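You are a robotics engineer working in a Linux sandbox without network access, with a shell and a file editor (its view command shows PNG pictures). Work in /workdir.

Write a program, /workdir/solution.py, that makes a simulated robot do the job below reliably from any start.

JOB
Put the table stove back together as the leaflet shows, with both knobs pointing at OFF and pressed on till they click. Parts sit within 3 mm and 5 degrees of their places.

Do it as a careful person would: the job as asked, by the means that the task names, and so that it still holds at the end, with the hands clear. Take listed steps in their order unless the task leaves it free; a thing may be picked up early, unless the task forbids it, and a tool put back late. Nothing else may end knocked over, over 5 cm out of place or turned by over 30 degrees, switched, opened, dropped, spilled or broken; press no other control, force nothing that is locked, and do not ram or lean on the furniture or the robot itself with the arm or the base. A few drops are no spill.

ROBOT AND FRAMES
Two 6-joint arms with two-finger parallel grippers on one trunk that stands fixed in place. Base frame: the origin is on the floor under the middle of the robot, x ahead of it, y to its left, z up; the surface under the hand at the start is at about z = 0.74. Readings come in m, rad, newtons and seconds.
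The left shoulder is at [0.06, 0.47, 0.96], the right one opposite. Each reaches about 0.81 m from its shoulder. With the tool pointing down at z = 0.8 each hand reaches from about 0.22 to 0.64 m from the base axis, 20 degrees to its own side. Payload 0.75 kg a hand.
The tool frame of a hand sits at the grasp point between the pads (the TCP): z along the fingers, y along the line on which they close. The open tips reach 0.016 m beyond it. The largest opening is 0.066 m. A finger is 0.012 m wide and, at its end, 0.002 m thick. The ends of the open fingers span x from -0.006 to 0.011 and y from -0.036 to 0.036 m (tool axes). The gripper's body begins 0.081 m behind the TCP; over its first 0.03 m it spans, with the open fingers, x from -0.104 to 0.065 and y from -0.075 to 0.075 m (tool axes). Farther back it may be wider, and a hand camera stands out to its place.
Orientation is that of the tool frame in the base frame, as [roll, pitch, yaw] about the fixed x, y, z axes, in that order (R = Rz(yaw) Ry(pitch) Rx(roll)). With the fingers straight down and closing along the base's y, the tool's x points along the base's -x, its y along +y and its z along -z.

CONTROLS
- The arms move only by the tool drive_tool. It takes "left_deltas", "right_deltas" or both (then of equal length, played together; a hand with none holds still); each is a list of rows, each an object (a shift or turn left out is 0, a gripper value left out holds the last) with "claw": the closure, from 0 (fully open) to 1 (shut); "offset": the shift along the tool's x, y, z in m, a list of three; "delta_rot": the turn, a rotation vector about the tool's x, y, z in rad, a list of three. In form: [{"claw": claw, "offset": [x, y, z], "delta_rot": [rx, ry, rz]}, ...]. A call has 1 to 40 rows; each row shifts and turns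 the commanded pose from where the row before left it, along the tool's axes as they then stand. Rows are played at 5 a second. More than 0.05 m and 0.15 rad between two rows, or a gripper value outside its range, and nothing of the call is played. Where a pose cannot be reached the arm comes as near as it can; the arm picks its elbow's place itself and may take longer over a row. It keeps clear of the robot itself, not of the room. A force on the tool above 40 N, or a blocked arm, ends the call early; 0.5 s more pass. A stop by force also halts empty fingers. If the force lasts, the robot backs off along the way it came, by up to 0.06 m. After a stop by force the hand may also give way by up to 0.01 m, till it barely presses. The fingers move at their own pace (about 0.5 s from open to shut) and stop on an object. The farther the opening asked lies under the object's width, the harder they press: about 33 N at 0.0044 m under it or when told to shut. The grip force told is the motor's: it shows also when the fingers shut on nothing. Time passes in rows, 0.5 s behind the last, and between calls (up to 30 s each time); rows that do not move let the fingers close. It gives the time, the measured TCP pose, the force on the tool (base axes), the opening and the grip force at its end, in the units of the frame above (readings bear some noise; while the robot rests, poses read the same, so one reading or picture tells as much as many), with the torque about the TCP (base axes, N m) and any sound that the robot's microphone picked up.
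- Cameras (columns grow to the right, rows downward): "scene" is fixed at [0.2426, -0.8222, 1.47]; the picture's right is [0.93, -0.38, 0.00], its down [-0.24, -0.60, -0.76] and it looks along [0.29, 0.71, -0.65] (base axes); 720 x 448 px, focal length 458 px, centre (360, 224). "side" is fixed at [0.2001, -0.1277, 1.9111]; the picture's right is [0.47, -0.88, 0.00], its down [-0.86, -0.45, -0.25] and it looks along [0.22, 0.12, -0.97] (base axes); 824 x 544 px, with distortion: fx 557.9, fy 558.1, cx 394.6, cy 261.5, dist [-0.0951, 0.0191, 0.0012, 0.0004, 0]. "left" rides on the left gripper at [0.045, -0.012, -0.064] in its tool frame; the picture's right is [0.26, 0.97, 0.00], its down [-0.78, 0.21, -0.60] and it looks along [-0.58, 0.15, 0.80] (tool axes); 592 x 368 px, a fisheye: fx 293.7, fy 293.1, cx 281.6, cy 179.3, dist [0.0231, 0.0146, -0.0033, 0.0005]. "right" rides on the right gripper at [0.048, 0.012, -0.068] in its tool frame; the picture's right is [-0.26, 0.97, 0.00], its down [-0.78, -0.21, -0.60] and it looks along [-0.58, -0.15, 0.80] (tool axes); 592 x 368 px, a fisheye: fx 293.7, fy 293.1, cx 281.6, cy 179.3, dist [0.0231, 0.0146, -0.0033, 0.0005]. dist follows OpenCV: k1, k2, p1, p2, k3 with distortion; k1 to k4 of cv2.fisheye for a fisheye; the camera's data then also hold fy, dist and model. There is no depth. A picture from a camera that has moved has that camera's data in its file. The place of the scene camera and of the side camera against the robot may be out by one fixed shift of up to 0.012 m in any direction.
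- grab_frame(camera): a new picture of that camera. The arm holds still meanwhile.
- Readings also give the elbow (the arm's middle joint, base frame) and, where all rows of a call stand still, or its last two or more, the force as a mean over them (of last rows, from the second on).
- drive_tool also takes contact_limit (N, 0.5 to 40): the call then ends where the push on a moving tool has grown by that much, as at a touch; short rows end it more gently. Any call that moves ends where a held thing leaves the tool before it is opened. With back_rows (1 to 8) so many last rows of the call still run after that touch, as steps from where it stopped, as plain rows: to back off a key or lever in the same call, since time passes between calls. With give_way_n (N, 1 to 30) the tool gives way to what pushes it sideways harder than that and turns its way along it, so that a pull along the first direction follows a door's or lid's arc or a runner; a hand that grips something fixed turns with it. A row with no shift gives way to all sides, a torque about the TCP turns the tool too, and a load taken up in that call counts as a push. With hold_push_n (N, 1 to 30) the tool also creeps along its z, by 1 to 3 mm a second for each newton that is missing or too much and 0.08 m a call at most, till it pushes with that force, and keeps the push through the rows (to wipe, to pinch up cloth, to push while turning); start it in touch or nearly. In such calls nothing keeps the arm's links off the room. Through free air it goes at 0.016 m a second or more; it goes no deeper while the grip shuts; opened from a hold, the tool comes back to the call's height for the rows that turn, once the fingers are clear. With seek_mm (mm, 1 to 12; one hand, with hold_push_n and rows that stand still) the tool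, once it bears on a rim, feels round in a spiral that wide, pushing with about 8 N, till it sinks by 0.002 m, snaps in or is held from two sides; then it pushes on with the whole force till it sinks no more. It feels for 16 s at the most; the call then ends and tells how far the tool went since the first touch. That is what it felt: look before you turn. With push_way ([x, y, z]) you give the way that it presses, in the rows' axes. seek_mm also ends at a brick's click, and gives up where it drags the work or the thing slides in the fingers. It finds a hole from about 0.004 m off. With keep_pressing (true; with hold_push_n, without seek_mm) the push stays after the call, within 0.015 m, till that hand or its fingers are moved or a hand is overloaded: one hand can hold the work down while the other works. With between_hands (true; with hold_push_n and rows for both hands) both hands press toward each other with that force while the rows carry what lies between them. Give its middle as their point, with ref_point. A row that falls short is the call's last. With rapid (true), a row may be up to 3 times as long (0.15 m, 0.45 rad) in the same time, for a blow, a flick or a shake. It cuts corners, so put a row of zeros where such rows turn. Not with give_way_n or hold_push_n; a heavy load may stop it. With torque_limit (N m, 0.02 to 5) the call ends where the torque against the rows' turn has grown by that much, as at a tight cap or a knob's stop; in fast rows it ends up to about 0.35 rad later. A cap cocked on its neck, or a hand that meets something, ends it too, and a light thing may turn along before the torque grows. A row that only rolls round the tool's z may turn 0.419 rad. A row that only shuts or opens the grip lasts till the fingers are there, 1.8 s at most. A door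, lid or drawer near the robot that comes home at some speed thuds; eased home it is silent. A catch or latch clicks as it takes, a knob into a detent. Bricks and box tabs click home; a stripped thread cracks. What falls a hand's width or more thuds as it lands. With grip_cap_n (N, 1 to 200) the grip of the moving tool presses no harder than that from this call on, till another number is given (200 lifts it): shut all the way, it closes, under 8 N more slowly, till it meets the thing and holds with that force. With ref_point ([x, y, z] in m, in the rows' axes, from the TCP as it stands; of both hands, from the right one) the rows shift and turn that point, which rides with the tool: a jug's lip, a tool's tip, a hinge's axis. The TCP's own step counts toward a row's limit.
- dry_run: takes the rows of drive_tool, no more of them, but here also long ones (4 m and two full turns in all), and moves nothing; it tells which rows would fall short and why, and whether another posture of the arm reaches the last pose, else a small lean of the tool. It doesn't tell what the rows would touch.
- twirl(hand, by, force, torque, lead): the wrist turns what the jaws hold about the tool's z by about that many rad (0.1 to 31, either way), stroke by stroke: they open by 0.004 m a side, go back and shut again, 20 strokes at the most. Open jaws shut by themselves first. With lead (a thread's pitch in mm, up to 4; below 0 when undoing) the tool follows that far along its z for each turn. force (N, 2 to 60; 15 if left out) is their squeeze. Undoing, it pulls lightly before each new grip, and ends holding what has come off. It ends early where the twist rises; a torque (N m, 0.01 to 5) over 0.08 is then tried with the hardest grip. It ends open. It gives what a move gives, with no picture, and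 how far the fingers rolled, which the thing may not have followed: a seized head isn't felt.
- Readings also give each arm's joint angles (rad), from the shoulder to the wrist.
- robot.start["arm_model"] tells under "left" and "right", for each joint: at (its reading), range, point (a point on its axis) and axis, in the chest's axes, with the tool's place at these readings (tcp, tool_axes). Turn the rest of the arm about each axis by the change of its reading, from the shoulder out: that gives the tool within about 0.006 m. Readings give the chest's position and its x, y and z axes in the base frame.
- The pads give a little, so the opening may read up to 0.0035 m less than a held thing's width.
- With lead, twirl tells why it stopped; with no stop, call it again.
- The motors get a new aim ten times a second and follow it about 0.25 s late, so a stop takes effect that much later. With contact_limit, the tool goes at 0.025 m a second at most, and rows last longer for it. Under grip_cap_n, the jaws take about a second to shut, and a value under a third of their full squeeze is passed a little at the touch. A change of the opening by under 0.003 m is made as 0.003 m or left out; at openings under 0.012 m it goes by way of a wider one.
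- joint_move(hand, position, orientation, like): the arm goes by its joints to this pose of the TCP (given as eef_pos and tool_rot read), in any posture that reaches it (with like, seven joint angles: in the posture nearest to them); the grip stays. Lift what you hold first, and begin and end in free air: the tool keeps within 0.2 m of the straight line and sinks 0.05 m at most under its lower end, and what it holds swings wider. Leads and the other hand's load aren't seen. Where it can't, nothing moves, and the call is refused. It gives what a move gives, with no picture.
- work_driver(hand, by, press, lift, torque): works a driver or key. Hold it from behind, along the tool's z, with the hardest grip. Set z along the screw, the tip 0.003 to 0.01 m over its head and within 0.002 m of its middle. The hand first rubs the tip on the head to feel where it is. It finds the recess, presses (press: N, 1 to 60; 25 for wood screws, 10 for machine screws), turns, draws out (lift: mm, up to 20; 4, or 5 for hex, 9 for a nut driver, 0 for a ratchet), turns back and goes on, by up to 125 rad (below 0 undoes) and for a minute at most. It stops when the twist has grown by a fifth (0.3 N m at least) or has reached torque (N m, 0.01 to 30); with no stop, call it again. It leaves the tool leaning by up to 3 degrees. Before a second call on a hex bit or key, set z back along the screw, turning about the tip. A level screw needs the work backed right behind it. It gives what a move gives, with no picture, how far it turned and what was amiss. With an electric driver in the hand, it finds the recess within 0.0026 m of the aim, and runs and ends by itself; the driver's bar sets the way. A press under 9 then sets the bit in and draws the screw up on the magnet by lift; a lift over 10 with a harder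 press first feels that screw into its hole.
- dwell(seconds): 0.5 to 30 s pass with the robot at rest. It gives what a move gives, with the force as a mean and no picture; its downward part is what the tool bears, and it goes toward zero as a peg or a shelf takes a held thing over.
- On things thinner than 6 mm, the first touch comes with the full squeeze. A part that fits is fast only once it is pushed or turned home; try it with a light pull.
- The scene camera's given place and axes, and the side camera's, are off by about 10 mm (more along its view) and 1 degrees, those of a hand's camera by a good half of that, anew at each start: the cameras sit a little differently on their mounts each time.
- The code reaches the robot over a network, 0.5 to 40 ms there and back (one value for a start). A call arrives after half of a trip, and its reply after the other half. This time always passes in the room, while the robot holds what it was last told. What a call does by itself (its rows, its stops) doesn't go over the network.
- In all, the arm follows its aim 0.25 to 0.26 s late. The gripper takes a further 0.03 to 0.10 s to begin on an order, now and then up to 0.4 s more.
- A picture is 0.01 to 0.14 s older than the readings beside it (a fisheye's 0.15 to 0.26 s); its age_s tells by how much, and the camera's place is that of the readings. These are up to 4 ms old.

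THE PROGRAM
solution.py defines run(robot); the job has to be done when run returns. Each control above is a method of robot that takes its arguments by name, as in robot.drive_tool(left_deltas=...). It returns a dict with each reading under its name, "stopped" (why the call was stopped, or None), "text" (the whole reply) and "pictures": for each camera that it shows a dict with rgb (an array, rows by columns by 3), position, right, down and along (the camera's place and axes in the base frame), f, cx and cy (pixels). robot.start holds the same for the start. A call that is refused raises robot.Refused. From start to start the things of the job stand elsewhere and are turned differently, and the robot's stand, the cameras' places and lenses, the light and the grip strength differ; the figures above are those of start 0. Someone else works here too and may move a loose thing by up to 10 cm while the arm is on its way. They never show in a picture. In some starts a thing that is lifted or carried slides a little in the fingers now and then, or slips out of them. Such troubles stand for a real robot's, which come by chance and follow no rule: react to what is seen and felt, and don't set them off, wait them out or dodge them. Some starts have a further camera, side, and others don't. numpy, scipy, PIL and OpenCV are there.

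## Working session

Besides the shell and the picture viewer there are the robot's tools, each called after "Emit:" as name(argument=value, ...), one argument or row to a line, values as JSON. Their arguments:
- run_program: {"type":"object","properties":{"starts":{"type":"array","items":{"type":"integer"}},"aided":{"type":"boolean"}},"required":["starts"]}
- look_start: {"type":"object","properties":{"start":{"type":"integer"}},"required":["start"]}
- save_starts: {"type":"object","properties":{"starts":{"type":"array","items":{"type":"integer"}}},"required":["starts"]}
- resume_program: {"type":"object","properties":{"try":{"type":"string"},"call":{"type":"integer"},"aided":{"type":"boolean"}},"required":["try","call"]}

Start 0 reads:
time: 0.0
left_eef_pos: [0.2596, 0.1298, 1.0831]
left_tool_rot: [3.124, -0.01, 3.14]
left_contact_force: [0.2, 0.0, -0.4]
left_moment: [0.01, 0.01, 0.0]
left_grip_width: 0.066
left_gripper_force: 0.1
left_joint angles: [1.04, 0.138, 0.0, 1.319, 0.0, 1.705, 1.037]
left_elbow: [0.1111, 0.3829, 1.2489]
right_eef_pos: [0.3145, -0.1621, 1.103]
right_tool_rot: [-3.126, -0.014, -3.138]
right_contact_force: [-0.3, 0.0, -0.5]
right_moment: [-0.03, 0.01, 0.03]
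right_grip_width: 0.066
right_gripper_force: 0.0
right_joint angles: [0.88, 0.169, 0.0, 1.211, 0.002, 1.782, 0.874]
right_elbow: [0.1301, -0.3858, 1.246]
chest position: [0.0001, -0.0001, 0.9601]
chest axes: [[1.0, 0.0, 0.0], [0.0, 1.0, 0.0], [0.0, 0.0, 1.0]]
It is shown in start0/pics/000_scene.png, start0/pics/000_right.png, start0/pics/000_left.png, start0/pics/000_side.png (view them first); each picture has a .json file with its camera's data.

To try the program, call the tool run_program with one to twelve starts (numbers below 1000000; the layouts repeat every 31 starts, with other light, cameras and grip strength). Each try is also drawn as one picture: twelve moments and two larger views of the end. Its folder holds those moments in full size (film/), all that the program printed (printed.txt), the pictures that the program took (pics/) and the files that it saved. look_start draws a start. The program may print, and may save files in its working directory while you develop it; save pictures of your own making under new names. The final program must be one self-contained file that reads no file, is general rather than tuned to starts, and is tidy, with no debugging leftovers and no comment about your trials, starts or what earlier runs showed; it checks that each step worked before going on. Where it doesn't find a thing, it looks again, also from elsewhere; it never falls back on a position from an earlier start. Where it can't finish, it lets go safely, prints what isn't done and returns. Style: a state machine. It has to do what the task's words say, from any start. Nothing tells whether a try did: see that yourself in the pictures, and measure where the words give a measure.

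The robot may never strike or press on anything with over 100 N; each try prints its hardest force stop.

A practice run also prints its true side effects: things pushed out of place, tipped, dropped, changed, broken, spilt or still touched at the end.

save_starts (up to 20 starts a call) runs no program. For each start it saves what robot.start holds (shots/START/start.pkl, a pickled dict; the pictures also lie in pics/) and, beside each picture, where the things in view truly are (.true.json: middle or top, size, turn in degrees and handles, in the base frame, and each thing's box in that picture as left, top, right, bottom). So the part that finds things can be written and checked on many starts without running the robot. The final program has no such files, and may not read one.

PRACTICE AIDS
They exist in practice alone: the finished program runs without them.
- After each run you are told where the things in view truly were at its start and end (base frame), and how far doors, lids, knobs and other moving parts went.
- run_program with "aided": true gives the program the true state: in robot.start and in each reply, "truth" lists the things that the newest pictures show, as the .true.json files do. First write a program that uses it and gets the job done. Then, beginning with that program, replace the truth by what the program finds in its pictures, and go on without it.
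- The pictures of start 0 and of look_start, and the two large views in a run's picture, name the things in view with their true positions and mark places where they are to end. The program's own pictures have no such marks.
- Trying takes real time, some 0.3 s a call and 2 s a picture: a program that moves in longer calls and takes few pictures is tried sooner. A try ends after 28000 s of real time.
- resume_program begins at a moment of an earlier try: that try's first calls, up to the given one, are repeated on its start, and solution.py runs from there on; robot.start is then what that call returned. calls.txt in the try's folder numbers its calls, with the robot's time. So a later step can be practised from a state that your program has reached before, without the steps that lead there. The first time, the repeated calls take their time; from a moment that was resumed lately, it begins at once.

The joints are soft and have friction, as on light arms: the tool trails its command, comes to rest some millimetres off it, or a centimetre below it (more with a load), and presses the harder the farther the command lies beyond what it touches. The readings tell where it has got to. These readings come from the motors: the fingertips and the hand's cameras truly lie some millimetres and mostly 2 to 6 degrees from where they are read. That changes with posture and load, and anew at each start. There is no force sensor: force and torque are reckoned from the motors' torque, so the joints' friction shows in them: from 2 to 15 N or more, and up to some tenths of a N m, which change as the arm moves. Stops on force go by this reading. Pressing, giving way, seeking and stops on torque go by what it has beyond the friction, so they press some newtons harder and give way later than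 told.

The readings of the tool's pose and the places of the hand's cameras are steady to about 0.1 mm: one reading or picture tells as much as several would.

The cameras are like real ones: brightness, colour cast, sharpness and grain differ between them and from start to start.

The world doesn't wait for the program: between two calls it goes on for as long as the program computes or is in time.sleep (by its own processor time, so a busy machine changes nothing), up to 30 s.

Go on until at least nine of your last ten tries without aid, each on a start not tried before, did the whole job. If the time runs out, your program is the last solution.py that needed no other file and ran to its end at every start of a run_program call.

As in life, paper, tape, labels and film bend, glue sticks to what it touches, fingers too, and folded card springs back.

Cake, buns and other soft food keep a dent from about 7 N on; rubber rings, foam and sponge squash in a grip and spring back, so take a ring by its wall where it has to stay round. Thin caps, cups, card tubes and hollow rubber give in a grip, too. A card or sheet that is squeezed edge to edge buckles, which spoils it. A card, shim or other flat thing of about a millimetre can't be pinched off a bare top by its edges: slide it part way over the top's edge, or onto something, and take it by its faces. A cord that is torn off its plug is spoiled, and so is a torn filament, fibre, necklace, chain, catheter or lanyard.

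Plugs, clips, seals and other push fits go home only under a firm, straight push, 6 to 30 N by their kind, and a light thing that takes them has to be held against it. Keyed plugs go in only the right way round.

```bash
cd /workdir; ls -laR . | head -50; cat start0/pics/*.json; nproc; free -g; python3 -c "import cv2, scipy, numpy; print(cv2.__version__, scipy.__version__, numpy.__version__)"; pip list 2>/dev/null
```

```text
.:
total 16
drwxr-xr-x  4 agent agent 4096 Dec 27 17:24 .
drwxr-xr-x 22 root  root  4096 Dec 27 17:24 ..
drwxr-xr-x  2 agent agent 4096 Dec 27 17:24 pics
drwxr-xr-x  3 agent agent 4096 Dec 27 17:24 start0

./pics:
total 8
drwxr-xr-x 2 agent agent 4096 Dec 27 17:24 .
drwxr-xr-x 4 agent agent 4096 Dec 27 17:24 ..

./start0:
total 12
drwxr-xr-x 3 agent agent 4096 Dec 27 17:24 .
drwxr-xr-x 4 agent agent 4096 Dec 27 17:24 ..
drwxr-xr-x 2 agent agent 4096 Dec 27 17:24 pics

./start0/pics:
total 1836
drwxr-xr-x 2 agent agent   4096 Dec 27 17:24 .
drwxr-xr-x 3 agent agent   4096 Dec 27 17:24 ..
-rw-r--r-- 1 agent agent    272 Jan  1  1970 000_left.json
-rw-r--r-- 1 agent agent 299104 Jan  1  1970 000_left.png
-rw-r--r-- 1 agent agent    274 Jan  1  1970 000_right.json
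-rw-r--r-- 1 agent agent 310365 Jan  1  1970 000_right.png
-rw-r--r-- 1 agent agent    196 Jan  1  1970 000_scene.json
-rw-r--r-- 1 agent agent 518020 Jan  1  1970 000_scene.png
-rw-r--r-- 1 agent agent    276 Jan  1  1970 000_side.json
-rw-r--r-- 1 agent agent 717996 Jan  1  1970 000_side.png
{"position": [0.2161, 0.1167, 1.1476], "right": [-0.2526, 0.9674, 0.021], "down": [0.7829, 0.1915, 0.592], "along": [0.5687, 0.1659, -0.8057], "f": 293.7, "cx": 281.6, "cy": 179.3, "fy": 293.1, "dist": [0.0231, 0.0146, -0.0033, 0.0005], "model": "fisheye", "age_s": 0.184}{"position": [0.268, -0.1491, 1.1708], "right": [0.2535, 0.9672, -0.0174], "down": [0.7843, -0.195, 0.5889], "along": [0.5662, -0.1629, -0.808], "f": 293.7, "cx": 281.6, "cy": 179.3, "fy": 293.1, "dist": [0.0231, 0.0146, -0.0033, 0.0005], "model": "fisheye", "age_s": 0.209}{"position": [0.2426, -0.8222, 1.47], "right": [0.9263, -0.3767, 0.0], "down": [-0.243, -0.5976, -0.7641], "along": [0.2878, 0.7078, -0.6451], "f": 457.5, "cx": 360.0, "cy": 224.0, "age_s": 0.028}{"position": [0.2001, -0.1277, 1.9111], "right": [0.4687, -0.8834, 0.0], "down": [-0.8563, -0.4543, -0.2457], "along": [0.217, 0.1151, -0.9694], "f": 557.9, "cx": 394.6, "cy": 261.5, "fy": 558.1, "dist": [-0.0951, 0.0191, 0.0012, 0.0004, 0], "model": "radial", "age_s": 0.019}2
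               total        used        free      shared  buff/cache   available
Mem:               3           0           3           0           0           3
Swap:              0           0           0
4.12.0 1.16.1 2.3.5
```

View /workdir/start0/pics/000_scene.png

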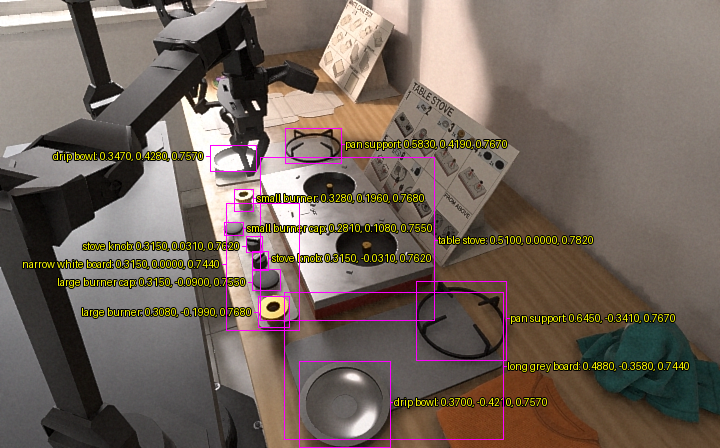

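View /workdir/start0/pics/000_side.png

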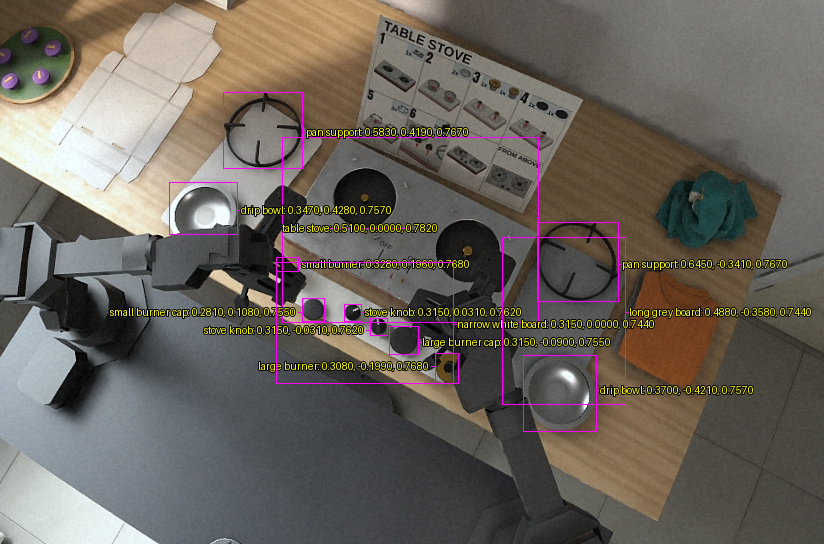

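View /workdir/start0/pics/000_left.png

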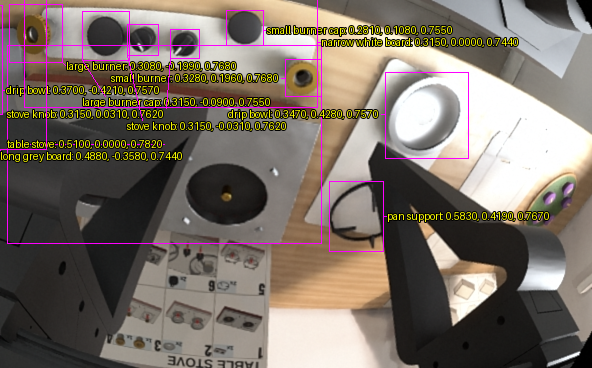

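View /workdir/start0/pics/000_right.png

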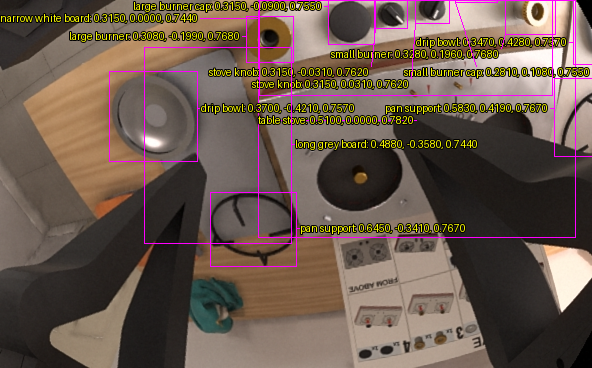

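Emit:
save_starts(
  starts=[0,1,2,3,4,5,6,7,8,9,10,11,12,13,14,15],
)

```text
shots/0: start.pkl, pics/000_scene.true.json, pics/000_right.true.json, pics/000_left.true.json, pics/000_side.true.json
shots/1: start.pkl, pics/000_scene.true.json, pics/000_right.true.json, pics/000_left.true.json, pics/000_side.true.json
shots/2: start.pkl, pics/000_scene.true.json, pics/000_right.true.json, pics/000_left.true.json, pics/000_side.true.json
shots/3: start.pkl, pics/000_scene.true.json, pics/000_right.true.json, pics/000_left.true.json, pics/000_side.true.json
shots/4: start.pkl, pics/000_scene.true.json, pics/000_right.true.json, pics/000_left.true.json, pics/000_side.true.json
shots/5: start.pkl, pics/000_scene.true.json, pics/000_right.true.json, pics/000_left.true.json, pics/000_side.true.json
shots/6: start.pkl, pics/000_scene.true.json, pics/000_right.true.json, pics/000_left.true.json, pics/000_side.true.json
shots/7: start.pkl, pics/000_scene.true.json, pics/000_right.true.json, pics/000_left.true.json, pics/000_side.true.json
shots/8: start.pkl, pics/000_scene.true.json, pics/000_right.true.json, pics/000_left.true.json, pics/000_side.true.json
shots/9: start.pkl, pics/000_scene.true.json, pics/000_right.true.json, pics/000_left.true.json, pics/000_side.true.json
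shots/10: start.pkl, pics/000_scene.true.json, pics/000_right.true.json, pics/000_left.true.json, pics/000_side.true.json
shots/11: start.pkl, pics/000_scene.true.json, pics/000_right.true.json, pics/000_left.true.json, pics/000_side.true.json
shots/12: start.pkl, pics/000_scene.true.json, pics/000_right.true.json, pics/000_left.true.json, pics/000_side.true.json
shots/13: start.pkl, pics/000_scene.true.json, pics/000_right.true.json, pics/000_left.true.json, pics/000_side.true.json
shots/14: start.pkl, pics/000_scene.true.json, pics/000_right.true.json, pics/000_left.true.json, pics/000_side.true.json
shots/15: start.pkl, pics/000_scene.true.json, pics/000_right.true.json, pics/000_left.true.json, pics/000_side.true.json
```

```bash
cd /workdir; ls shots/0 shots/0/pics; cat shots/0/pics/000_scene.true.json; echo; python3 -c "
import pickle
d=pickle.load(open('shots/0/start.pkl','rb'))
for k,v in d.items():
    if k=='pictures':
        for c,p in v.items(): print(c,{a:(b if a!='rgb' else b.shape) for a,b in p.items()})
    else: print(k,':',v)
"
```

```text
shots/0:
pics
start.pkl

shots/0/pics:
000_left.json
000_left.png
000_left.true.json
000_right.json
000_right.png
000_right.true.json
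000_scene.json
000_scene.png
000_scene.true.json
000_side.json
000_side.png
000_side.true.json
{"time_s": 0.0, "things": [{"name": "table stove", "centre": [0.51, 0.0, 0.782], "size": [0.47, 0.26, 0.084], "yaw": -90.0, "tilt": 0, "foot_top_z": [0.74, 0.824], "box": [260, 157, 434, 320]}, {"name": "drip bowl", "centre": [0.347, 0.428, 0.757], "size": [0.15, 0.15, 0.019], "yaw": 95.0, "tilt": 0, "foot_top_z": [0.748, 0.767], "box": [210, 145, 256, 171]}, {"name": "pan support", "centre": [0.583, 0.419, 0.767], "size": [0.174, 0.174, 0.038], "yaw": 115.0, "tilt": 0, "foot_top_z": [0.748, 0.786], "box": [285, 128, 341, 163]}, {"name": "small burner", "centre": [0.328, 0.196, 0.768], "size": [0.046, 0.046, 0.041], "yaw": -175.0, "tilt": 0, "foot_top_z": [0.748, 0.789], "box": [234, 189, 253, 211]}, {"name": "small burner cap", "centre": [0.281, 0.108, 0.755], "size": [0.046, 0.046, 0.014], "yaw": -98.0, "tilt": 0, "foot_top_z": [0.748, 0.762], "box": [224, 222, 243, 235]}, {"name": "drip bowl", "centre": [0.37, -0.421, 0.757], "size": [0.15, 0.15, 0.019], "yaw": 103.0, "tilt": 0, "foot_top_z": [0.748, 0.767], "box": [299, 361, 390, 447]}, {"name": "pan support", "centre": [0.645, -0.341, 0.767], "size": [0.174, 0.174, 0.038], "yaw": -179.0, "tilt": 0, "foot_top_z": [0.748, 0.786], "box": [416, 281, 506, 360]}, {"name": "large burner", "centre": [0.308, -0.199, 0.768], "size": [0.058, 0.058, 0.041], "yaw": -23.0, "tilt": 0, "foot_top_z": [0.748, 0.789], "box": [258, 296, 289, 327]}, {"name": "large burner cap", "centre": [0.315, -0.09, 0.755], "size": [0.058, 0.058, 0.014], "yaw": -90.0, "tilt": 0, "foot_top_z": [0.748, 0.762], "box": [252, 269, 280, 290]}, {"name": "stove knob", "centre": [0.315, 0.031, 0.762], "size": [0.034, 0.034, 0.029], "yaw": -125.0, "tilt": 0, "foot_top_z":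 [0.748, 0.777], "box": [246, 236, 262, 252]}, {"name": "stove knob", "centre": [0.315, -0.031, 0.762], "size": [0.034, 0.034, 0.029], "yaw": -55.0, "tilt": 0, "foot_top_z": [0.748, 0.777], "box": [252, 251, 268, 270]}, {"name": "narrow white board", "centre": [0.315, 0.0, 0.744], "size": [0.42, 0.08, 0.008], "yaw": -90.0, "tilt": 0, "foot_top_z": [0.74, 0.748], "box": [226, 203, 299, 330]}, {"name": "long grey board", "centre": [0.488, -0.358, 0.744], "size": [0.195, 0.365, 0.008], "yaw": -90.0, "tilt": 0, "foot_top_z": [0.74, 0.748], "box": [284, 292, 503, 439]}]}
stopped : None
text : time: 0.0
left_eef_pos: [0.2596, 0.1298, 1.0831]
left_tool_rot: [3.124, -0.01, 3.14]
left_contact_force: [0.2, 0.0, -0.4]
left_moment: [0.01, 0.01, 0.0]
left_grip_width: 0.066
left_gripper_force: 0.1
left_joint angles: [1.04, 0.138, 0.0, 1.319, 0.0, 1.705, 1.037]
left_elbow: [0.1111, 0.3829, 1.2489]
right_eef_pos: [0.3145, -0.1621, 1.103]
right_tool_rot: [-3.126, -0.014, -3.138]
right_contact_force: [-0.3, 0.0, -0.5]
right_moment: [-0.03, 0.01, 0.03]
right_grip_width: 0.066
right_gripper_force: 0.0
right_joint angles: [0.88, 0.169, 0.0, 1.211, 0.002, 1.782, 0.874]
right_elbow: [0.1301, -0.3858, 1.246]
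chest position: [0.0001, -0.0001, 0.9601]
chest axes: [[1.0, 0.0, 0.0], [0.0, 1.0, 0.0], [0.0, 0.0, 1.0]]
time : 0.0
left_eef_pos : [0.2596, 0.1298, 1.0831]
left_tool_rot : [3.124, -0.01, 3.14]
left_contact_force : [0.2, 0.0, -0.4]
left_moment : [0.01, 0.01, 0.0]
left_grip_width : 0.066
left_gripper_force : 0.1
left_joint angles : [1.04, 0.138, 0.0, 1.319, 0.0, 1.705, 1.037]
left_elbow : [0.1111, 0.3829, 1.2489]
right_eef_pos : [0.3145, -0.1621, 1.103]
right_tool_rot : [-3.126, -0.014, -3.138]
right_contact_force : [-0.3, 0.0, -0.5]
right_moment : [-0.03, 0.01, 0.03]
right_grip_width : 0.066
right_gripper_force : 0.0
right_joint angles : [0.88, 0.169, 0.0, 1.211, 0.002, 1.782, 0.874]
right_elbow : [0.1301, -0.3858, 1.246]
chest position : [0.0001, -0.0001, 0.9601]
chest axes : [[1.0, 0.0, 0.0], [0.0, 1.0, 0.0], [0.0, 0.0, 1.0]]
scene {'position': array([ 0.2426, -0.8222,  1.47  ]), 'right': array([ 0.9263, -0.3767,  0.    ]), 'down': array([-0.243 , -0.5976, -0.7641]), 'along': array([ 0.2878,  0.7078, -0.6451]), 'f': 457.5, 'cx': 360.0, 'cy': 224.0, 'age_s': 0.028, 'rgb': (448, 720, 3)}
right {'position': array([ 0.268 , -0.1491,  1.1708]), 'right': array([ 0.2535,  0.9672, -0.0174]), 'down': array([ 0.7843, -0.195 ,  0.5889]), 'along': array([ 0.5662, -0.1629, -0.808 ]), 'f': 293.7, 'cx': 281.6, 'cy': 179.3, 'fy': 293.1, 'dist': array([ 0.0231,  0.0146, -0.0033,  0.0005]), 'model': 'fisheye', 'age_s': 0.209, 'rgb': (368, 592, 3)}
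left {'position': array([0.2161, 0.1167, 1.1476]), 'right': array([-0.2526,  0.9674,  0.021 ]), 'down': array([0.7829, 0.1915, 0.592 ]), 'along': array([ 0.5687,  0.1659, -0.8057]), 'f': 293.7, 'cx': 281.6, 'cy': 179.3, 'fy': 293.1, 'dist': array([ 0.0231,  0.0146, -0.0033,  0.0005]), 'model': 'fisheye', 'age_s': 0.184, 'rgb': (368, 592, 3)}
side {'position': array([ 0.2001, -0.1277,  1.9111]), 'right': array([ 0.4687, -0.8834,  0.    ]), 'down': array([-0.8563, -0.4543, -0.2457]), 'along': array([ 0.217 ,  0.1151, -0.9694]), 'f': 557.9, 'cx': 394.6, 'cy': 261.5, 'fy': 558.1, 'dist': array([-0.0951,  0.0191,  0.0012,  0.0004,  0.    ]), 'model': 'radial', 'age_s': 0.019, 'rgb': (544, 824, 3)}
arm_model : {'left': {'at': [1.04004, 0.13823, 0.0, 1.31982, 0.0007, 1.70449, 1.03725], 'range': [[-3.05433, 3.05433], [-1.81514, 1.22173], [0.0, 0.0], [0.03491, 3.10669], [-3.05433, 3.05433], [-1.8326, 2.19911], [-3.05433, 3.05433]], 'point': [[0.06, 0.47, -0.048], [0.06, 0.47, 0.0], [0.06, 0.47, 0.0], [0.1108, 0.3835, 0.2889], [0.2114, 0.2121, 0.3114], [0.2617, 0.1264, 0.3227], [0.2605, 0.1283, 0.218]], 'axis': [[0.0, 0.0, -1.0], [0.8624, 0.5062, 0.0], [0.0, 0.0, 0.0], [0.8624, 0.5062, 0.0], [-0.503, 0.8569, -0.1125], [0.8625, 0.5061, -0.0006], [0.0111, -0.0177, 0.9998]], 'slides': [False, False, False, False, False, False, False], 'tcp': [0.2595, 0.1299, 0.123], 'tool_axes': [[-0.9999, 0.0019, 0.0104], [0.0021, 0.9998, 0.0176], [-0.0103, 0.0177, -0.9998]]}, 'right': {'at': [0.8793, 0.16842, 0.0, 1.21108, 0.00105, 1.78285, 0.87476], 'range': [[-3.05433, 3.05433], [-1.81514, 1.22173], [0.0, 0.0], [0.03491, 3.10669], [-3.05433, 3.05433], [-1.8326, 2.19911], [-3.05433, 3.05433]], 'point': [[0.06, -0.47, -0.0481], [0.06, -0.47, 0.0], [0.06, -0.47, 0.0], [0.1295, -0.386, 0.2858], [0.2547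, -0.2348, 0.3238], [0.3173, -0.1592, 0.3428], [0.3159, -0.1608, 0.2381]], 'axis': [[0.0, 0.0, 1.0], [-0.7703, 0.6377, 0.0], [0.0, 0.0, 0.0], [-0.7703, 0.6377, 0.0], [0.6261, 0.7562, 0.1901], [-0.7704, 0.6376, 0.001], [-0.014, -0.0154, -0.9998]], 'slides': [False, False, False, False, False, False, False], 'tcp': [0.3146, -0.1622, 0.1431], 'tool_axes': [[-0.9999, -0.0038, 0.0132], [-0.004, 0.9999, -0.0153], [-0.0132, -0.0154, -0.9998]]}}
```

Emit:
save_starts(
  starts=[16,17,18,19,20,21,22,23,24,25,26,27,28,29,30],
)

```text
shots/16: start.pkl, pics/000_scene.true.json, pics/000_right.true.json, pics/000_left.true.json, pics/000_side.true.json
shots/17: start.pkl, pics/000_scene.true.json, pics/000_right.true.json, pics/000_left.true.json, pics/000_side.true.json
shots/18: start.pkl, pics/000_scene.true.json, pics/000_right.true.json, pics/000_left.true.json, pics/000_side.true.json
shots/19: start.pkl, pics/000_scene.true.json, pics/000_right.true.json, pics/000_left.true.json, pics/000_side.true.json
shots/20: start.pkl, pics/000_scene.true.json, pics/000_right.true.json, pics/000_left.true.json, pics/000_side.true.json
shots/21: start.pkl, pics/000_scene.true.json, pics/000_right.true.json, pics/000_left.true.json, pics/000_side.true.json
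shots/22: start.pkl, pics/000_scene.true.json, pics/000_right.true.json, pics/000_left.true.json, pics/000_side.true.json
shots/23: start.pkl, pics/000_scene.true.json, pics/000_right.true.json, pics/000_left.true.json, pics/000_side.true.json
shots/24: start.pkl, pics/000_scene.true.json, pics/000_right.true.json, pics/000_left.true.json, pics/000_side.true.json
shots/25: start.pkl, pics/000_scene.true.json, pics/000_right.true.json, pics/000_left.true.json, pics/000_side.true.json
shots/26: start.pkl, pics/000_scene.true.json, pics/000_right.true.json, pics/000_left.true.json, pics/000_side.true.json
shots/27: start.pkl, pics/000_scene.true.json, pics/000_right.true.json, pics/000_left.true.json, pics/000_side.true.json
shots/28: start.pkl, pics/000_scene.true.json, pics/000_right.true.json, pics/000_left.true.json, pics/000_side.true.json
shots/29: start.pkl, pics/000_scene.true.json, pics/000_right.true.json, pics/000_left.true.json, pics/000_side.true.json
shots/30: start.pkl, pics/000_scene.true.json, pics/000_right.true.json, pics/000_left.true.json, pics/000_side.true.json
```

```bash
cd /workdir; cat > summ.py <<'E'
import pickle, json, glob, numpy as np
for s in range(31):
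    d=pickle.load(open(f'shots/{s}/start.pkl','rb'))
    th={}
    allt=[]
    for f in sorted(glob.glob(f'shots/{s}/pics/*.true.json')):
        for t in json.load(open(f))['things']:
            k=(t['name'],tuple(t['centre']))
            if k not in th: th[k]=t
    print('==',s,{c:(p['rgb'].shape[:2],np.round(p['position'],2).tolist(),p['f']) for c,p in d['pictures'].items() if c in('scene','side')}, d['chest position'], d['left_eef_pos'],d['right_eef_pos'])
    for k,t in sorted(th.items()):
        print('   ',t['name'],t['centre'],t['size'],t['yaw'],t['tilt'],t['foot_top_z'], {a:b for a,b in t.items() if a not in('name','centre','size','yaw','tilt','foot_top_z','box')} or '')
E
python3 summ.py > summ.txt; head -120 summ.txt; grep == summ.txt; grep "table stove" summ.txt
```

```text
== 0 {'scene': ((448, 720), [0.24, -0.82, 1.47], 457.5), 'side': ((544, 824), [0.2, -0.13, 1.91], 557.9)} [0.0001, -0.0001, 0.9601] [0.2596, 0.1298, 1.0831] [0.3145, -0.1621, 1.103]
    drip bowl [0.347, 0.428, 0.757] [0.15, 0.15, 0.019] 95.0 0 [0.748, 0.767] 
    drip bowl [0.37, -0.421, 0.757] [0.15, 0.15, 0.019] 103.0 0 [0.748, 0.767] 
    large burner [0.308, -0.199, 0.768] [0.058, 0.058, 0.041] -23.0 0 [0.748, 0.789] 
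    large burner cap [0.315, -0.09, 0.755] [0.058, 0.058, 0.014] -90.0 0 [0.748, 0.762] 
    long grey board [0.488, -0.358, 0.744] [0.195, 0.365, 0.008] -90.0 0 [0.74, 0.748] 
    narrow white board [0.315, 0.0, 0.744] [0.42, 0.08, 0.008] -90.0 0 [0.74, 0.748] 
    pan support [0.583, 0.419, 0.767] [0.174, 0.174, 0.038] 115.0 0 [0.748, 0.786] 
    pan support [0.645, -0.341, 0.767] [0.174, 0.174, 0.038] -179.0 0 [0.748, 0.786] 
    small burner [0.328, 0.196, 0.768] [0.046, 0.046, 0.041] -175.0 0 [0.748, 0.789] 
    small burner cap [0.281, 0.108, 0.755] [0.046, 0.046, 0.014] -98.0 0 [0.748, 0.762] 
    stove knob [0.315, -0.031, 0.762] [0.034, 0.034, 0.029] -55.0 0 [0.748, 0.777] 
    stove knob [0.315, 0.031, 0.762] [0.034, 0.034, 0.029] -125.0 0 [0.748, 0.777] 
    table stove [0.51, 0.0, 0.782] [0.47, 0.26, 0.084] -90.0 0 [0.74, 0.824] 
== 1 {'scene': ((448, 720), [0.13, 0.83, 1.44], 458.1), 'side': ((544, 824), [0.1, -0.15, 2.23], 693.4)} [-0.0001, -0.0002, 0.96] [0.3202, 0.1513, 1.0113] [0.3313, -0.1214, 0.9815]
    drip bowl [0.364, 0.4, 0.757] [0.15, 0.15, 0.019] -98.0 0 [0.748, 0.767] 
    drip bowl [0.41, -0.365, 0.757] [0.15, 0.15, 0.019] -90.0 0 [0.748, 0.767] 
    large burner [0.391, -0.234, 0.763] [0.058, 0.058, 0.041] -135.0 69 [0.717, 0.808] 
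    large burner cap [0.371, -0.086, 0.755] [0.058, 0.058, 0.014] -89.0 0 [0.748, 0.762] 
    long grey board [0.51, -0.365, 0.744] [0.195, 0.365, 0.008] -90.0 0 [0.74, 0.748] 
    long white board [0.508, 0.381, 0.744] [0.195, 0.365, 0.008] -88.0 0 [0.74, 0.748] 
    narrow white board [0.369, 0.004, 0.744] [0.42, 0.08, 0.008] -89.0 0 [0.74, 0.748] 
    pan support [0.641, 0.361, 0.767] [0.174, 0.174, 0.038] 2.0 0 [0.748, 0.786] 
    pan support [0.642, -0.352, 0.767] [0.174, 0.174, 0.038] -91.0 0 [0.748, 0.786] 
    small burner [0.325, 0.242, 0.76] [0.046, 0.046, 0.041] 127.0 0 [0.74, 0.781] 
    small burner cap [0.348, 0.137, 0.755] [0.046, 0.046, 0.014] -19.0 0 [0.748, 0.762] 
    stove knob [0.368, 0.035, 0.762] [0.034, 0.034, 0.029] -124.0 0 [0.748, 0.777] 
    stove knob [0.37, -0.027, 0.762] [0.034, 0.034, 0.029] -54.0 0 [0.748, 0.777] 
    table stove [0.56, 0.0, 0.782] [0.47, 0.26, 0.084] -90.0 0 [0.74, 0.824] 
== 2 {'scene': ((448, 720), [-0.05, -1.22, 2.11], 615.4), 'side': ((544, 824), [0.29, -0.12, 1.94], 551.7)} [-0.0001, 0.0001, 0.9599] [0.338, 0.1039, 1.0086] [0.3065, -0.1766, 1.078]
    drip bowl [0.46, -0.415, 0.757] [0.15, 0.15, 0.019] -90.0 0 [0.748, 0.767] 
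    drip bowl [0.479, 0.446, 0.757] [0.15, 0.15, 0.019] -162.0 0 [0.748, 0.767] 
    large burner [0.403, -0.298, 0.766] [0.058, 0.058, 0.041] -151.0 55 [0.72, 0.811] 
    large burner cap [0.415, -0.14, 0.755] [0.058, 0.058, 0.014] -90.0 0 [0.748, 0.762] 
    long white board [0.599, 0.339, 0.744] [0.195, 0.365, 0.008] -99.0 0 [0.74, 0.748] 
    narrow white board [0.415, -0.05, 0.744] [0.42, 0.08, 0.008] -90.0 0 [0.74, 0.748] 
    pan support [0.648, -0.415, 0.767] [0.174, 0.174, 0.038] -45.0 0 [0.748, 0.786] 
    pan support [0.753, 0.387, 0.765] [0.174, 0.174, 0.038] 125.0 4 [0.739, 0.79] 
    small burner [0.407, 0.186, 0.76] [0.046, 0.046, 0.041] 140.0 79 [0.728, 0.792] 
    small burner cap [0.366, 0.051, 0.751] [0.046, 0.046, 0.014] -133.0 28 [0.73, 0.773] 
    stove knob [0.415, -0.081, 0.762] [0.034, 0.034, 0.029] -55.0 0 [0.748, 0.777] 
    stove knob [0.415, -0.019, 0.762] [0.034, 0.034, 0.029] -125.0 0 [0.748, 0.777] 
    table stove [0.61, -0.05, 0.782] [0.47, 0.26, 0.084] -90.0 0 [0.74, 0.824] 
== 3 {'scene': ((448, 720), [0.69, -0.73, 1.6], 400.6), 'side': ((544, 824), [0.11, -0.02, 1.94], 693.4)} [-0.0, 0.0002, 0.9599] [0.3717, 0.1895, 0.9816] [0.3167, -0.1562, 1.0241]
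    drip bowl [0.398, 0.449, 0.757] [0.15, 0.15, 0.019] 95.0 0 [0.748, 0.767] 
    drip bowl [0.41, -0.365, 0.757] [0.15, 0.15, 0.019] -90.0 0 [0.748, 0.767] 
    large burner [0.368, -0.198, 0.768] [0.058, 0.058, 0.041] 88.0 0 [0.748, 0.789] 
    large burner cap [0.365, -0.09, 0.755] [0.058, 0.058, 0.014] -90.0 0 [0.748, 0.762] 
    long grey board [0.51, -0.365, 0.744] [0.195, 0.365, 0.008] -90.0 0 [0.74, 0.748] 
    long white board [0.509, 0.384, 0.744] [0.195, 0.365, 0.008] -85.0 0 [0.74, 0.748] 
    narrow white board [0.365, 0.0, 0.744] [0.42, 0.08, 0.008] -90.0 0 [0.74, 0.748] 
    pan support [0.594, 0.458, 0.767] [0.174, 0.174, 0.038] -95.0 0 [0.748, 0.786] 
    pan support [0.598, -0.365, 0.767] [0.174, 0.174, 0.038] -45.0 0 [0.748, 0.786] 
    small burner [0.338, 0.235, 0.76] [0.046, 0.046, 0.041] -15.0 0 [0.74, 0.781] 
    small burner cap [0.314, 0.14, 0.751] [0.046, 0.046, 0.014] -68.0 24 [0.732, 0.77] 
    stove knob [0.365, -0.031, 0.762] [0.034, 0.034, 0.029] -55.0 0 [0.748, 0.777] 
    stove knob [0.365, 0.031, 0.762] [0.034, 0.034, 0.029] -125.0 0 [0.748, 0.777] 
    table stove [0.56, 0.0, 0.782] [0.47, 0.26, 0.084] -90.0 0 [0.74, 0.824] 
== 4 {'scene': ((448, 720), [0.15, 0.77, 1.47], 466.9), 'side': ((544, 824), [0.09, -0.1, 1.92], 679.2)} [0.0001, -0.0, 0.9601] [0.3421, 0.0879, 0.9809] [0.3371, -0.247, 1.0439]
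    drip bowl [0.341, 0.307, 0.757] [0.15, 0.15, 0.019] -174.0 0 [0.748, 0.767] 
    drip bowl [0.443, -0.479, 0.757] [0.15, 0.15, 0.019] -85.0 0 [0.748, 0.767] 
    large burner [0.361, -0.284, 0.768] [0.058, 0.058, 0.041] 85.0 0 [0.748, 0.789] 
    large burner cap [0.365, -0.19, 0.755] [0.058, 0.058, 0.014] -90.0 0 [0.748, 0.762] 
    long grey board [0.543, -0.469, 0.744] [0.195, 0.365, 0.008] -85.0 0 [0.74, 0.748] 
    long white board [0.489, 0.28, 0.744] [0.195, 0.365, 0.008] -90.0 0 [0.74, 0.748] 
    narrow white board [0.365, -0.1, 0.744] [0.42, 0.08, 0.008] -90.0 0 [0.74, 0.748] 
    pan support [0.627, 0.313, 0.767] [0.174, 0.174, 0.038] 28.0 5 [0.739, 0.794] 
    pan support [0.631, -0.461, 0.767] [0.174, 0.174, 0.038] -40.0 0 [0.748, 0.786] 
    small burner [0.359, 0.109, 0.768] [0.046, 0.046, 0.041] 71.0 0 [0.748, 0.789] 
    small burner cap [0.365, -0.01, 0.755] [0.046, 0.046, 0.014] -90.0 0 [0.748, 0.762] 
    stove knob [0.365, -0.131, 0.762] [0.034, 0.034, 0.029] -55.0 0 [0.748, 0.777] 
    stove knob [0.365, -0.069, 0.762] [0.034, 0.034, 0.029] -125.0 0 [0.748, 0.777] 
    table stove [0.551, -0.085, 0.782] [0.47, 0.26, 0.084] -90.0 0 [0.74, 0.824] 
== 5 {'scene': ((448, 720), [0.06, 0.89, 1.97], 607.0), 'side': ((544, 824), [0.73, 0.29, 1.91], 528.7)} [0.0001, -0.0001, 0.9598] [0.3322, 0.1215, 0.9809] [0.2756, -0.0867, 1.0571]
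    drip bowl [0.373, -0.428, 0.757] [0.15, 0.15, 0.019] 179.0 0 [0.748, 0.767] 
    drip bowl [0.405, 0.395, 0.757] [0.15, 0.15, 0.019] -87.0 0 [0.748, 0.767] 
    large burner [0.345, -0.237, 0.763] [0.058, 0.058, 0.041] -11.0 69 [0.717, 0.808] 
    large burner cap [0.365, -0.09, 0.755] [0.058, 0.058, 0.014] -90.0 0 [0.748, 0.762] 
    long white board [0.505, 0.4, 0.744] [0.195, 0.365, 0.008] -87.0 0 [0.74, 0.748] 
    narrow white board [0.365, 0.0, 0.744] [0.42, 0.08, 0.008] -90.0 0 [0.74, 0.748] 
    pan support [0.598, -0.365, 0.767] [0.174, 0.174, 0.038] -45.0 0 [0.748, 0.786] 
    pan support [0.637, 0.466, 0.766] [0.174, 0.174, 0.038] -17.0 4 [0.738, 0.793] 
    small burner [0.361, 0.196, 0.768] [0.046, 0.046, 0.041] 83.0 0 [0.748, 0.789] 
    small burner cap [0.348, 0.127, 0.755] [0.046, 0.046, 0.014] -84.0 0 [0.748, 0.762] 
    stove knob [0.365, -0.031, 0.762] [0.034, 0.034, 0.029] -55.0 0 [0.748, 0.777] 
    stove knob [0.365, 0.031, 0.762] [0.034, 0.034, 0.029] -125.0 0 [0.748, 0.777] 
    table stove [0.56, 0.0, 0.782] [0.47, 0.26, 0.084] -90.0 0 [0.74, 0.824] 
== 6 {'scene': ((448, 720), [0.04, -1.32, 2.05], 615.4), 'side': ((544, 824), [0.54, 0.0, 1.95], 599.3)} [0.0, -0.0, 0.9601] [0.3318, 0.1228, 1.0366] [0.3353, -0.1082, 0.9814]
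    drip bowl [0.385, -0.374, 0.757] [0.15, 0.15, 0.019] -87.0 0 [0.748, 0.767] 
    drip bowl [0.388, 0.378, 0.757] [0.15, 0.15, 0.019] -91.0 0 [0.748, 0.767] 
    large burner [0.315, -0.173, 0.768] [0.058, 0.058, 0.041] -88.0 0 [0.748, 0.789] 
    large burner cap [0.312, -0.093, 0.755] [0.058, 0.058, 0.014] -88.0 0 [0.748, 0.762] 
    long grey board [0.485, -0.368, 0.744] [0.195, 0.365, 0.008] -87.0 0 [0.74, 0.748] 
    long white board [0.488, 0.377, 0.744] [0.195, 0.365, 0.008] -91.0 0 [0.74, 0.748] 
    narrow white board [0.309, -0.003, 0.744] [0.42, 0.08, 0.008] -88.0 0 [0.74, 0.748] 
    pan support [0.572, -0.363, 0.767] [0.174, 0.174, 0.038] -42.0 0 [0.748, 0.786] 
    pan support [0.659, 0.412, 0.765] [0.174, 0.174, 0.038] 87.0 4 [0.738, 0.793] 
    small burner [0.312, 0.241, 0.76] [0.046, 0.046, 0.041] -41.0 79 [0.728, 0.792] 
    small burner cap [0.305, 0.087, 0.755] [0.046, 0.046, 0.014] -88.0 0 [0.748, 0.762] 
    stove knob [0.307, 0.028, 0.762] [0.034, 0.034, 0.029] -123.0 0 [0.748, 0.777] 
    stove knob [0.31, -0.034, 0.762] [0.034, 0.034, 0.029] -53.0 0 [0.748, 0.777] 
    table stove [0.51, 0.015, 0.782] [0.47, 0.26, 0.084] -90.0 0 [0.74, 0.824] 
== 7 {'scene': ((448, 720), [0.31, 0.81, 1.51], 433.5), 'side': ((544, 824), [0.82, -0.13, 2.24], 693.4)} [0.0001, 0.0, 0.9602] [0.3412, 0.0894, 0.9809] [0.356, -0.2194, 1.0677]
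    drip bowl [0.372, -0.435, 0.757] [0.15, 0.15, 0.019] 6.0 0 [0.748, 0.767] 
    drip bowl [0.373, 0.369, 0.757] [0.15, 0.15, 0.019] -53.0 0 [0.748, 0.767] 
    large burner [0.34, -0.206, 0.768] [0.058, 0.058, 0.041] -3.0 0 [0.748, 0.789] 
    large burner cap [0.418, -0.301, 0.755] [0.058, 0.058, 0.014] -105.0 0 [0.748, 0.762] 
    long grey board [0.51, -0.365, 0.744] [0.195, 0.365, 0.008] -90.0 0 [0.74, 0.748] 
    long white board [0.501, 0.373, 0.744] [0.195, 0.365, 0.008] -87.0 0 [0.74, 0.748] 
    narrow white board [0.365, 0.0, 0.744] [0.42, 0.08, 0.008] -90.0 0 [0.74, 0.748] 
    pan support [0.598, -0.365, 0.767] [0.174, 0.174, 0.038] -45.0 0 [0.748, 0.786] 
    pan support [0.653, 0.408, 0.766] [0.174, 0.174, 0.038] -68.0 5 [0.739, 0.793] 
    small burner [0.333, 0.182, 0.768] [0.046, 0.046, 0.041] 83.0 0 [0.748, 0.789] 
    small burner cap [0.341, 0.094, 0.755] [0.046, 0.046, 0.014] -177.0 0 [0.748, 0.762] 
    stove knob [0.365, -0.031, 0.762] [0.034, 0.034, 0.029] -55.0 0 [0.748, 0.777] 
    stove knob [0.365, 0.031, 0.762] [0.034, 0.034, 0.029] -125.0 0 [0.748, 0.777] 
    table stove [0.56, 0.0, 0.782] [0.47, 0.26, 0.084] -90.0 0 [0.74, 0.824] 
== 8 {'scene': ((448, 720), [0.07, 1.13, 1.74], 591.3), 'side': ((544, 824), [0.03, -0.03, 1.91], 693.4)} [-0.0001, -0.0, 0.96] [0.3352, 0.1119, 0.9811] [0.3303, -0.1226, 1.0132]
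    drip bowl [0.362, -0.377, 0.757] [0.15, 0.15, 0.019] -105.0 0 [0.748, 0.767] 
    drip bowl [0.372, 0.465, 0.757] [0.15, 0.15, 0.019] -108.0 0 [0.748, 0.767] 
== 0 {'scene': ((448, 720), [0.24, -0.82, 1.47], 457.5), 'side': ((544, 824), [0.2, -0.13, 1.91], 557.9)} [0.0001, -0.0001, 0.9601] [0.2596, 0.1298, 1.0831] [0.3145, -0.1621, 1.103]
== 1 {'scene': ((448, 720), [0.13, 0.83, 1.44], 458.1), 'side': ((544, 824), [0.1, -0.15, 2.23], 693.4)} [-0.0001, -0.0002, 0.96] [0.3202, 0.1513, 1.0113] [0.3313, -0.1214, 0.9815]
== 2 {'scene': ((448, 720), [-0.05, -1.22, 2.11], 615.4), 'side': ((544, 824), [0.29, -0.12, 1.94], 551.7)} [-0.0001, 0.0001, 0.9599] [0.338, 0.1039, 1.0086] [0.3065, -0.1766, 1.078]
== 3 {'scene': ((448, 720), [0.69, -0.73, 1.6], 400.6), 'side': ((544, 824), [0.11, -0.02, 1.94], 693.4)} [-0.0, 0.0002, 0.9599] [0.3717, 0.1895, 0.9816] [0.3167, -0.1562, 1.0241]
== 4 {'scene': ((448, 720), [0.15, 0.77, 1.47], 466.9), 'side': ((544, 824), [0.09, -0.1, 1.92], 679.2)} [0.0001, -0.0, 0.9601] [0.3421, 0.0879, 0.9809] [0.3371, -0.247, 1.0439]
== 5 {'scene': ((448, 720), [0.06, 0.89, 1.97], 607.0), 'side': ((544, 824), [0.73, 0.29, 1.91], 528.7)} [0.0001, -0.0001, 0.9598] [0.3322, 0.1215, 0.9809] [0.2756, -0.0867, 1.0571]
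== 6 {'scene': ((448, 720), [0.04, -1.32, 2.05], 615.4), 'side': ((544, 824), [0.54, 0.0, 1.95], 599.3)} [0.0, -0.0, 0.9601] [0.3318, 0.1228, 1.0366] [0.3353, -0.1082, 0.9814]
== 7 {'scene': ((448, 720), [0.31, 0.81, 1.51], 433.5), 'side': ((544, 824), [0.82, -0.13, 2.24], 693.4)} [0.0001, 0.0, 0.9602] [0.3412, 0.0894, 0.9809] [0.356, -0.2194, 1.0677]
== 8 {'scene': ((448, 720), [0.07, 1.13, 1.74], 591.3), 'side': ((544, 824), [0.03, -0.03, 1.91], 693.4)} [-0.0001, -0.0, 0.96] [0.3352, 0.1119, 0.9811] [0.3303, -0.1226, 1.0132]
== 9 {'scene': ((448, 720), [0.16, -0.72, 1.6], 478.4), 'side': ((544, 824), [-0.11, -0.04, 2.24], 693.4)} [0.0001, 0.0003, 0.96] [0.3288, 0.1301, 1.0062] [0.2643, -0.1185, 1.0839]
== 10 {'scene': ((448, 720), [0.35, 0.73, 1.55], 449.7), 'side': ((544, 824), [0.3, -0.02, 1.93], 678.5)} [-0.0002, 0.0002, 0.96] [0.2855, 0.0459, 1.052] [0.3589, -0.2122, 1.0343]
== 11 {'scene': ((448, 720), [0.74, 0.61, 1.75], 417.7), 'side': ((544, 824), [-0.08, -0.02, 2.23], 693.4)} [0.0, -0.0001, 0.9602] [0.3301, 0.1265, 1.0028] [0.3328, -0.1172, 0.9813]
== 12 {'scene': ((448, 720), [0.39, -0.87, 1.42], 491.2), 'side': ((544, 824), [0.65, 0.25, 2.27], 597.4)} [0.0, 0.0001, 0.9599] [0.3357, 0.1097, 1.0134] [0.3255, -0.1353, 1.0406]
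== 13 {'scene': ((448, 720), [0.05, 0.9, 1.44], 550.4), 'side': ((544, 824), [-0.04, 0.07, 2.27], 693.4)} [0.0003, -0.0, 0.9601] [0.3152, 0.1618, 1.0711] [0.3312, -0.1217, 1.0444]
== 14 {'scene': ((448, 720), [0.38, -0.84, 1.47], 474.5), 'side': ((544, 824), [-0.02, -0.08, 2.23], 693.4)} [0.0, 0.0, 0.96] [0.3185, 0.1545, 1.0286] [0.317, -0.1574, 1.0601]
== 15 {'scene': ((448, 720), [0.32, 0.96, 1.45], 489.9), 'side': ((544, 824), [0.27, 0.27, 1.94], 614.1)} [-0.0001, -0.0, 0.9601] [0.3181, 0.1547, 1.0138] [0.3334, -0.1143, 0.9817]
== 16 {'scene': ((448, 720), [-0.02, 1.16, 1.63], 615.4), 'side': ((544, 824), [0.31, 0.1, 1.91], 622.7)} [0.0001, 0.0001, 0.9601] [0.36, 0.2122, 1.0225] [0.3464, -0.0589, 1.0088]
== 17 {'scene': ((448, 720), [0.97, 0.92, 1.78], 615.4), 'side': ((544, 824), [0.03, -0.06, 1.88], 675.3)} [0.0001, 0.0, 0.9599] [0.3343, 0.1151, 0.9812] [0.3036, -0.182, 1.0692]
== 18 {'scene': ((448, 720), [0.28, -0.7, 1.7], 397.7), 'side': ((544, 824), [0.29, -0.12, 1.95], 556.4)} [0.0, 0.0, 0.9599] [0.3311, 0.1219, 0.9812] [0.3089, -0.1724, 1.056]
== 19 {'scene': ((448, 720), [0.97, 0.63, 2.05], 615.4), 'side': ((544, 824), [0.17, -0.09, 1.94], 585.0)} [0.0002, -0.0001, 0.9601] [0.3328, 0.1192, 1.0443] [0.3817, -0.1687, 0.9809]
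== 20 {'scene': ((448, 720), [-0.05, -1.14, 1.61], 615.4), 'side': ((544, 824), [0.15, 0.01, 1.91], 658.0)} [-0.0, 0.0001, 0.9599] [0.3419, 0.0866, 1.0232] [0.3023, -0.1842, 1.0969]
== 21 {'scene': ((448, 720), [0.18, -0.7, 1.61], 472.9), 'side': ((544, 824), [-0.07, -0.06, 2.21], 693.4)} [-0.0001, -0.0001, 0.9602] [0.3285, 0.1306, 1.0206] [0.3229, -0.142, 1.034]
== 22 {'scene': ((448, 720), [0.7, -0.86, 1.83], 566.9), 'side': ((544, 824), [-0.0, 0.12, 2.23], 693.4)} [-0.0001, 0.0, 0.9601] [0.3812, 0.3267, 1.0603] [0.2866, -0.0288, 1.0607]
== 23 {'scene': ((448, 720), [0.02, -0.36, 1.76], 563.6), 'side': ((544, 824), [0.17, 0.27, 1.9], 639.6)} [-0.0, -0.0, 0.9601] [0.4164, 0.2872, 1.031] [0.3452, -0.0685, 1.0183]
== 24 {'scene': ((448, 720), [0.06, -0.98, 1.88], 615.4), 'side': ((544, 824), [0.06, -0.15, 2.27], 693.4)} [0.0001, 0.0001, 0.96] [0.3448, 0.076, 1.0104] [0.315, -0.1603, 1.0261]
== 25 {'scene': ((448, 720), [0.16, 0.78, 1.55], 468.1), 'side': ((544, 824), [0.13, -0.02, 1.91], 651.4)} [0.0001, 0.0, 0.9599] [0.3291, 0.129, 1.0369] [0.318, -0.1546, 1.0562]
== 26 {'scene': ((448, 720), [0.76, -0.52, 1.73], 404.9), 'side': ((544, 824), [0.02, -0.01, 1.89], 623.8)} [0.0002, -0.0001, 0.96] [0.322, 0.147, 1.0595] [0.3209, -0.148, 1.0464]
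== 27 {'scene': ((448, 720), [-0.33, 0.58, 1.85], 615.4), 'side': ((544, 824), [0.57, 0.01, 1.92], 571.3)} [-0.0, -0.0001, 0.9599] [0.3325, 0.1207, 0.9815] [0.3131, -0.164, 1.0691]
== 28 {'scene': ((448, 720), [0.07, -1.18, 2.15], 615.4), 'side': ((544, 824), [0.01, -0.04, 1.89], 639.3)} [-0.0001, -0.0002, 0.96] [0.3054, 0.1791, 1.0735] [0.3334, -0.1144, 1.0033]
== 29 {'scene': ((448, 720), [0.15, -0.79, 1.48], 484.6), 'side': ((544, 824), [0.01, 0.02, 2.22], 693.4)} [-0.0001, -0.0001, 0.96] [0.3134, 0.165, 1.0343] [0.3346, -0.1118, 1.0258]
== 30 {'scene': ((448, 720), [-0.02, 1.18, 1.6], 615.4), 'side': ((544, 824), [-0.0, -0.1, 2.26], 693.4)} [-0.0001, -0.0002, 0.9602] [0.3118, 0.1678, 1.0857] [0.3715, -0.19, 1.0215]
    table stove [0.51, 0.0, 0.782] [0.47, 0.26, 0.084] -90.0 0 [0.74, 0.824] 
    table stove [0.56, 0.0, 0.782] [0.47, 0.26, 0.084] -90.0 0 [0.74, 0.824] 
    table stove [0.61, -0.05, 0.782] [0.47, 0.26, 0.084] -90.0 0 [0.74, 0.824] 
    table stove [0.56, 0.0, 0.782] [0.47, 0.26, 0.084] -90.0 0 [0.74, 0.824] 
    table stove [0.551, -0.085, 0.782] [0.47, 0.26, 0.084] -90.0 0 [0.74, 0.824] 
    table stove [0.56, 0.0, 0.782] [0.47, 0.26, 0.084] -90.0 0 [0.74, 0.824] 
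    table stove [0.51, 0.015, 0.782] [0.47, 0.26, 0.084] -90.0 0 [0.74, 0.824] 
    table stove [0.56, 0.0, 0.782] [0.47, 0.26, 0.084] -90.0 0 [0.74, 0.824] 
    table stove [0.56, 0.0, 0.782] [0.47, 0.26, 0.084] -90.0 0 [0.74, 0.824] 
    table stove [0.559, 0.003, 0.782] [0.47, 0.26, 0.084] -90.0 0 [0.74, 0.824] 
    table stove [0.66, -0.1, 0.782] [0.47, 0.26, 0.084] -90.0 0 [0.74, 0.824] 
    table stove [0.56, 0.0, 0.782] [0.47, 0.26, 0.084] -90.0 0 [0.74, 0.824] 
    table stove [0.56, 0.0, 0.782] [0.47, 0.26, 0.084] -90.0 0 [0.74, 0.824] 
    table stove [0.56, 0.0, 0.782] [0.47, 0.26, 0.084] -90.0 0 [0.74, 0.824] 
    table stove [0.56, 0.0, 0.782] [0.47, 0.26, 0.084] -90.0 0 [0.74, 0.824] 
    table stove [0.61, 0.05, 0.782] [0.47, 0.26, 0.084] -90.0 0 [0.74, 0.824] 
    table stove [0.51, 0.06, 0.782] [0.47, 0.26, 0.084] -90.0 0 [0.74, 0.824] 
    table stove [0.556, -0.048, 0.782] [0.47, 0.26, 0.084] -91.0 0 [0.74, 0.824] 
    table stove [0.61, -0.05, 0.782] [0.47, 0.26, 0.084] -90.0 0 [0.74, 0.824] 
    table stove [0.56, 0.0, 0.782] [0.47, 0.26, 0.084] -90.0 0 [0.74, 0.824] 
    table stove [0.56, -0.1, 0.782] [0.47, 0.26, 0.084] -90.0 0 [0.74, 0.824] 
    table stove [0.56, 0.0, 0.782] [0.47, 0.26, 0.084] -90.0 0 [0.74, 0.824] 
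    table stove [0.51, 0.1, 0.782] [0.47, 0.26, 0.084] -90.0 0 [0.74, 0.824] 
    table stove [0.56, 0.05, 0.782] [0.47, 0.26, 0.084] -90.0 0 [0.74, 0.824] 
    table stove [0.51, -0.05, 0.782] [0.47, 0.26, 0.084] -90.0 0 [0.74, 0.824] 
    table stove [0.56, 0.0, 0.782] [0.47, 0.26, 0.084] -90.0 0 [0.74, 0.824] 
    table stove [0.51, 0.0, 0.782] [0.47, 0.26, 0.084] -90.0 0 [0.74, 0.824] 
    table stove [0.56, 0.0, 0.782] [0.47, 0.26, 0.084] -90.0 0 [0.74, 0.824] 
    table stove [0.51, 0.05, 0.782] [0.47, 0.26, 0.084] -90.0 0 [0.74, 0.824] 
    table stove [0.56, 0.0, 0.782] [0.47, 0.26, 0.084] -90.0 0 [0.74, 0.824] 
    table stove [0.56, 0.0, 0.782] [0.47, 0.26, 0.084] -90.0 0 [0.74, 0.824] 
```

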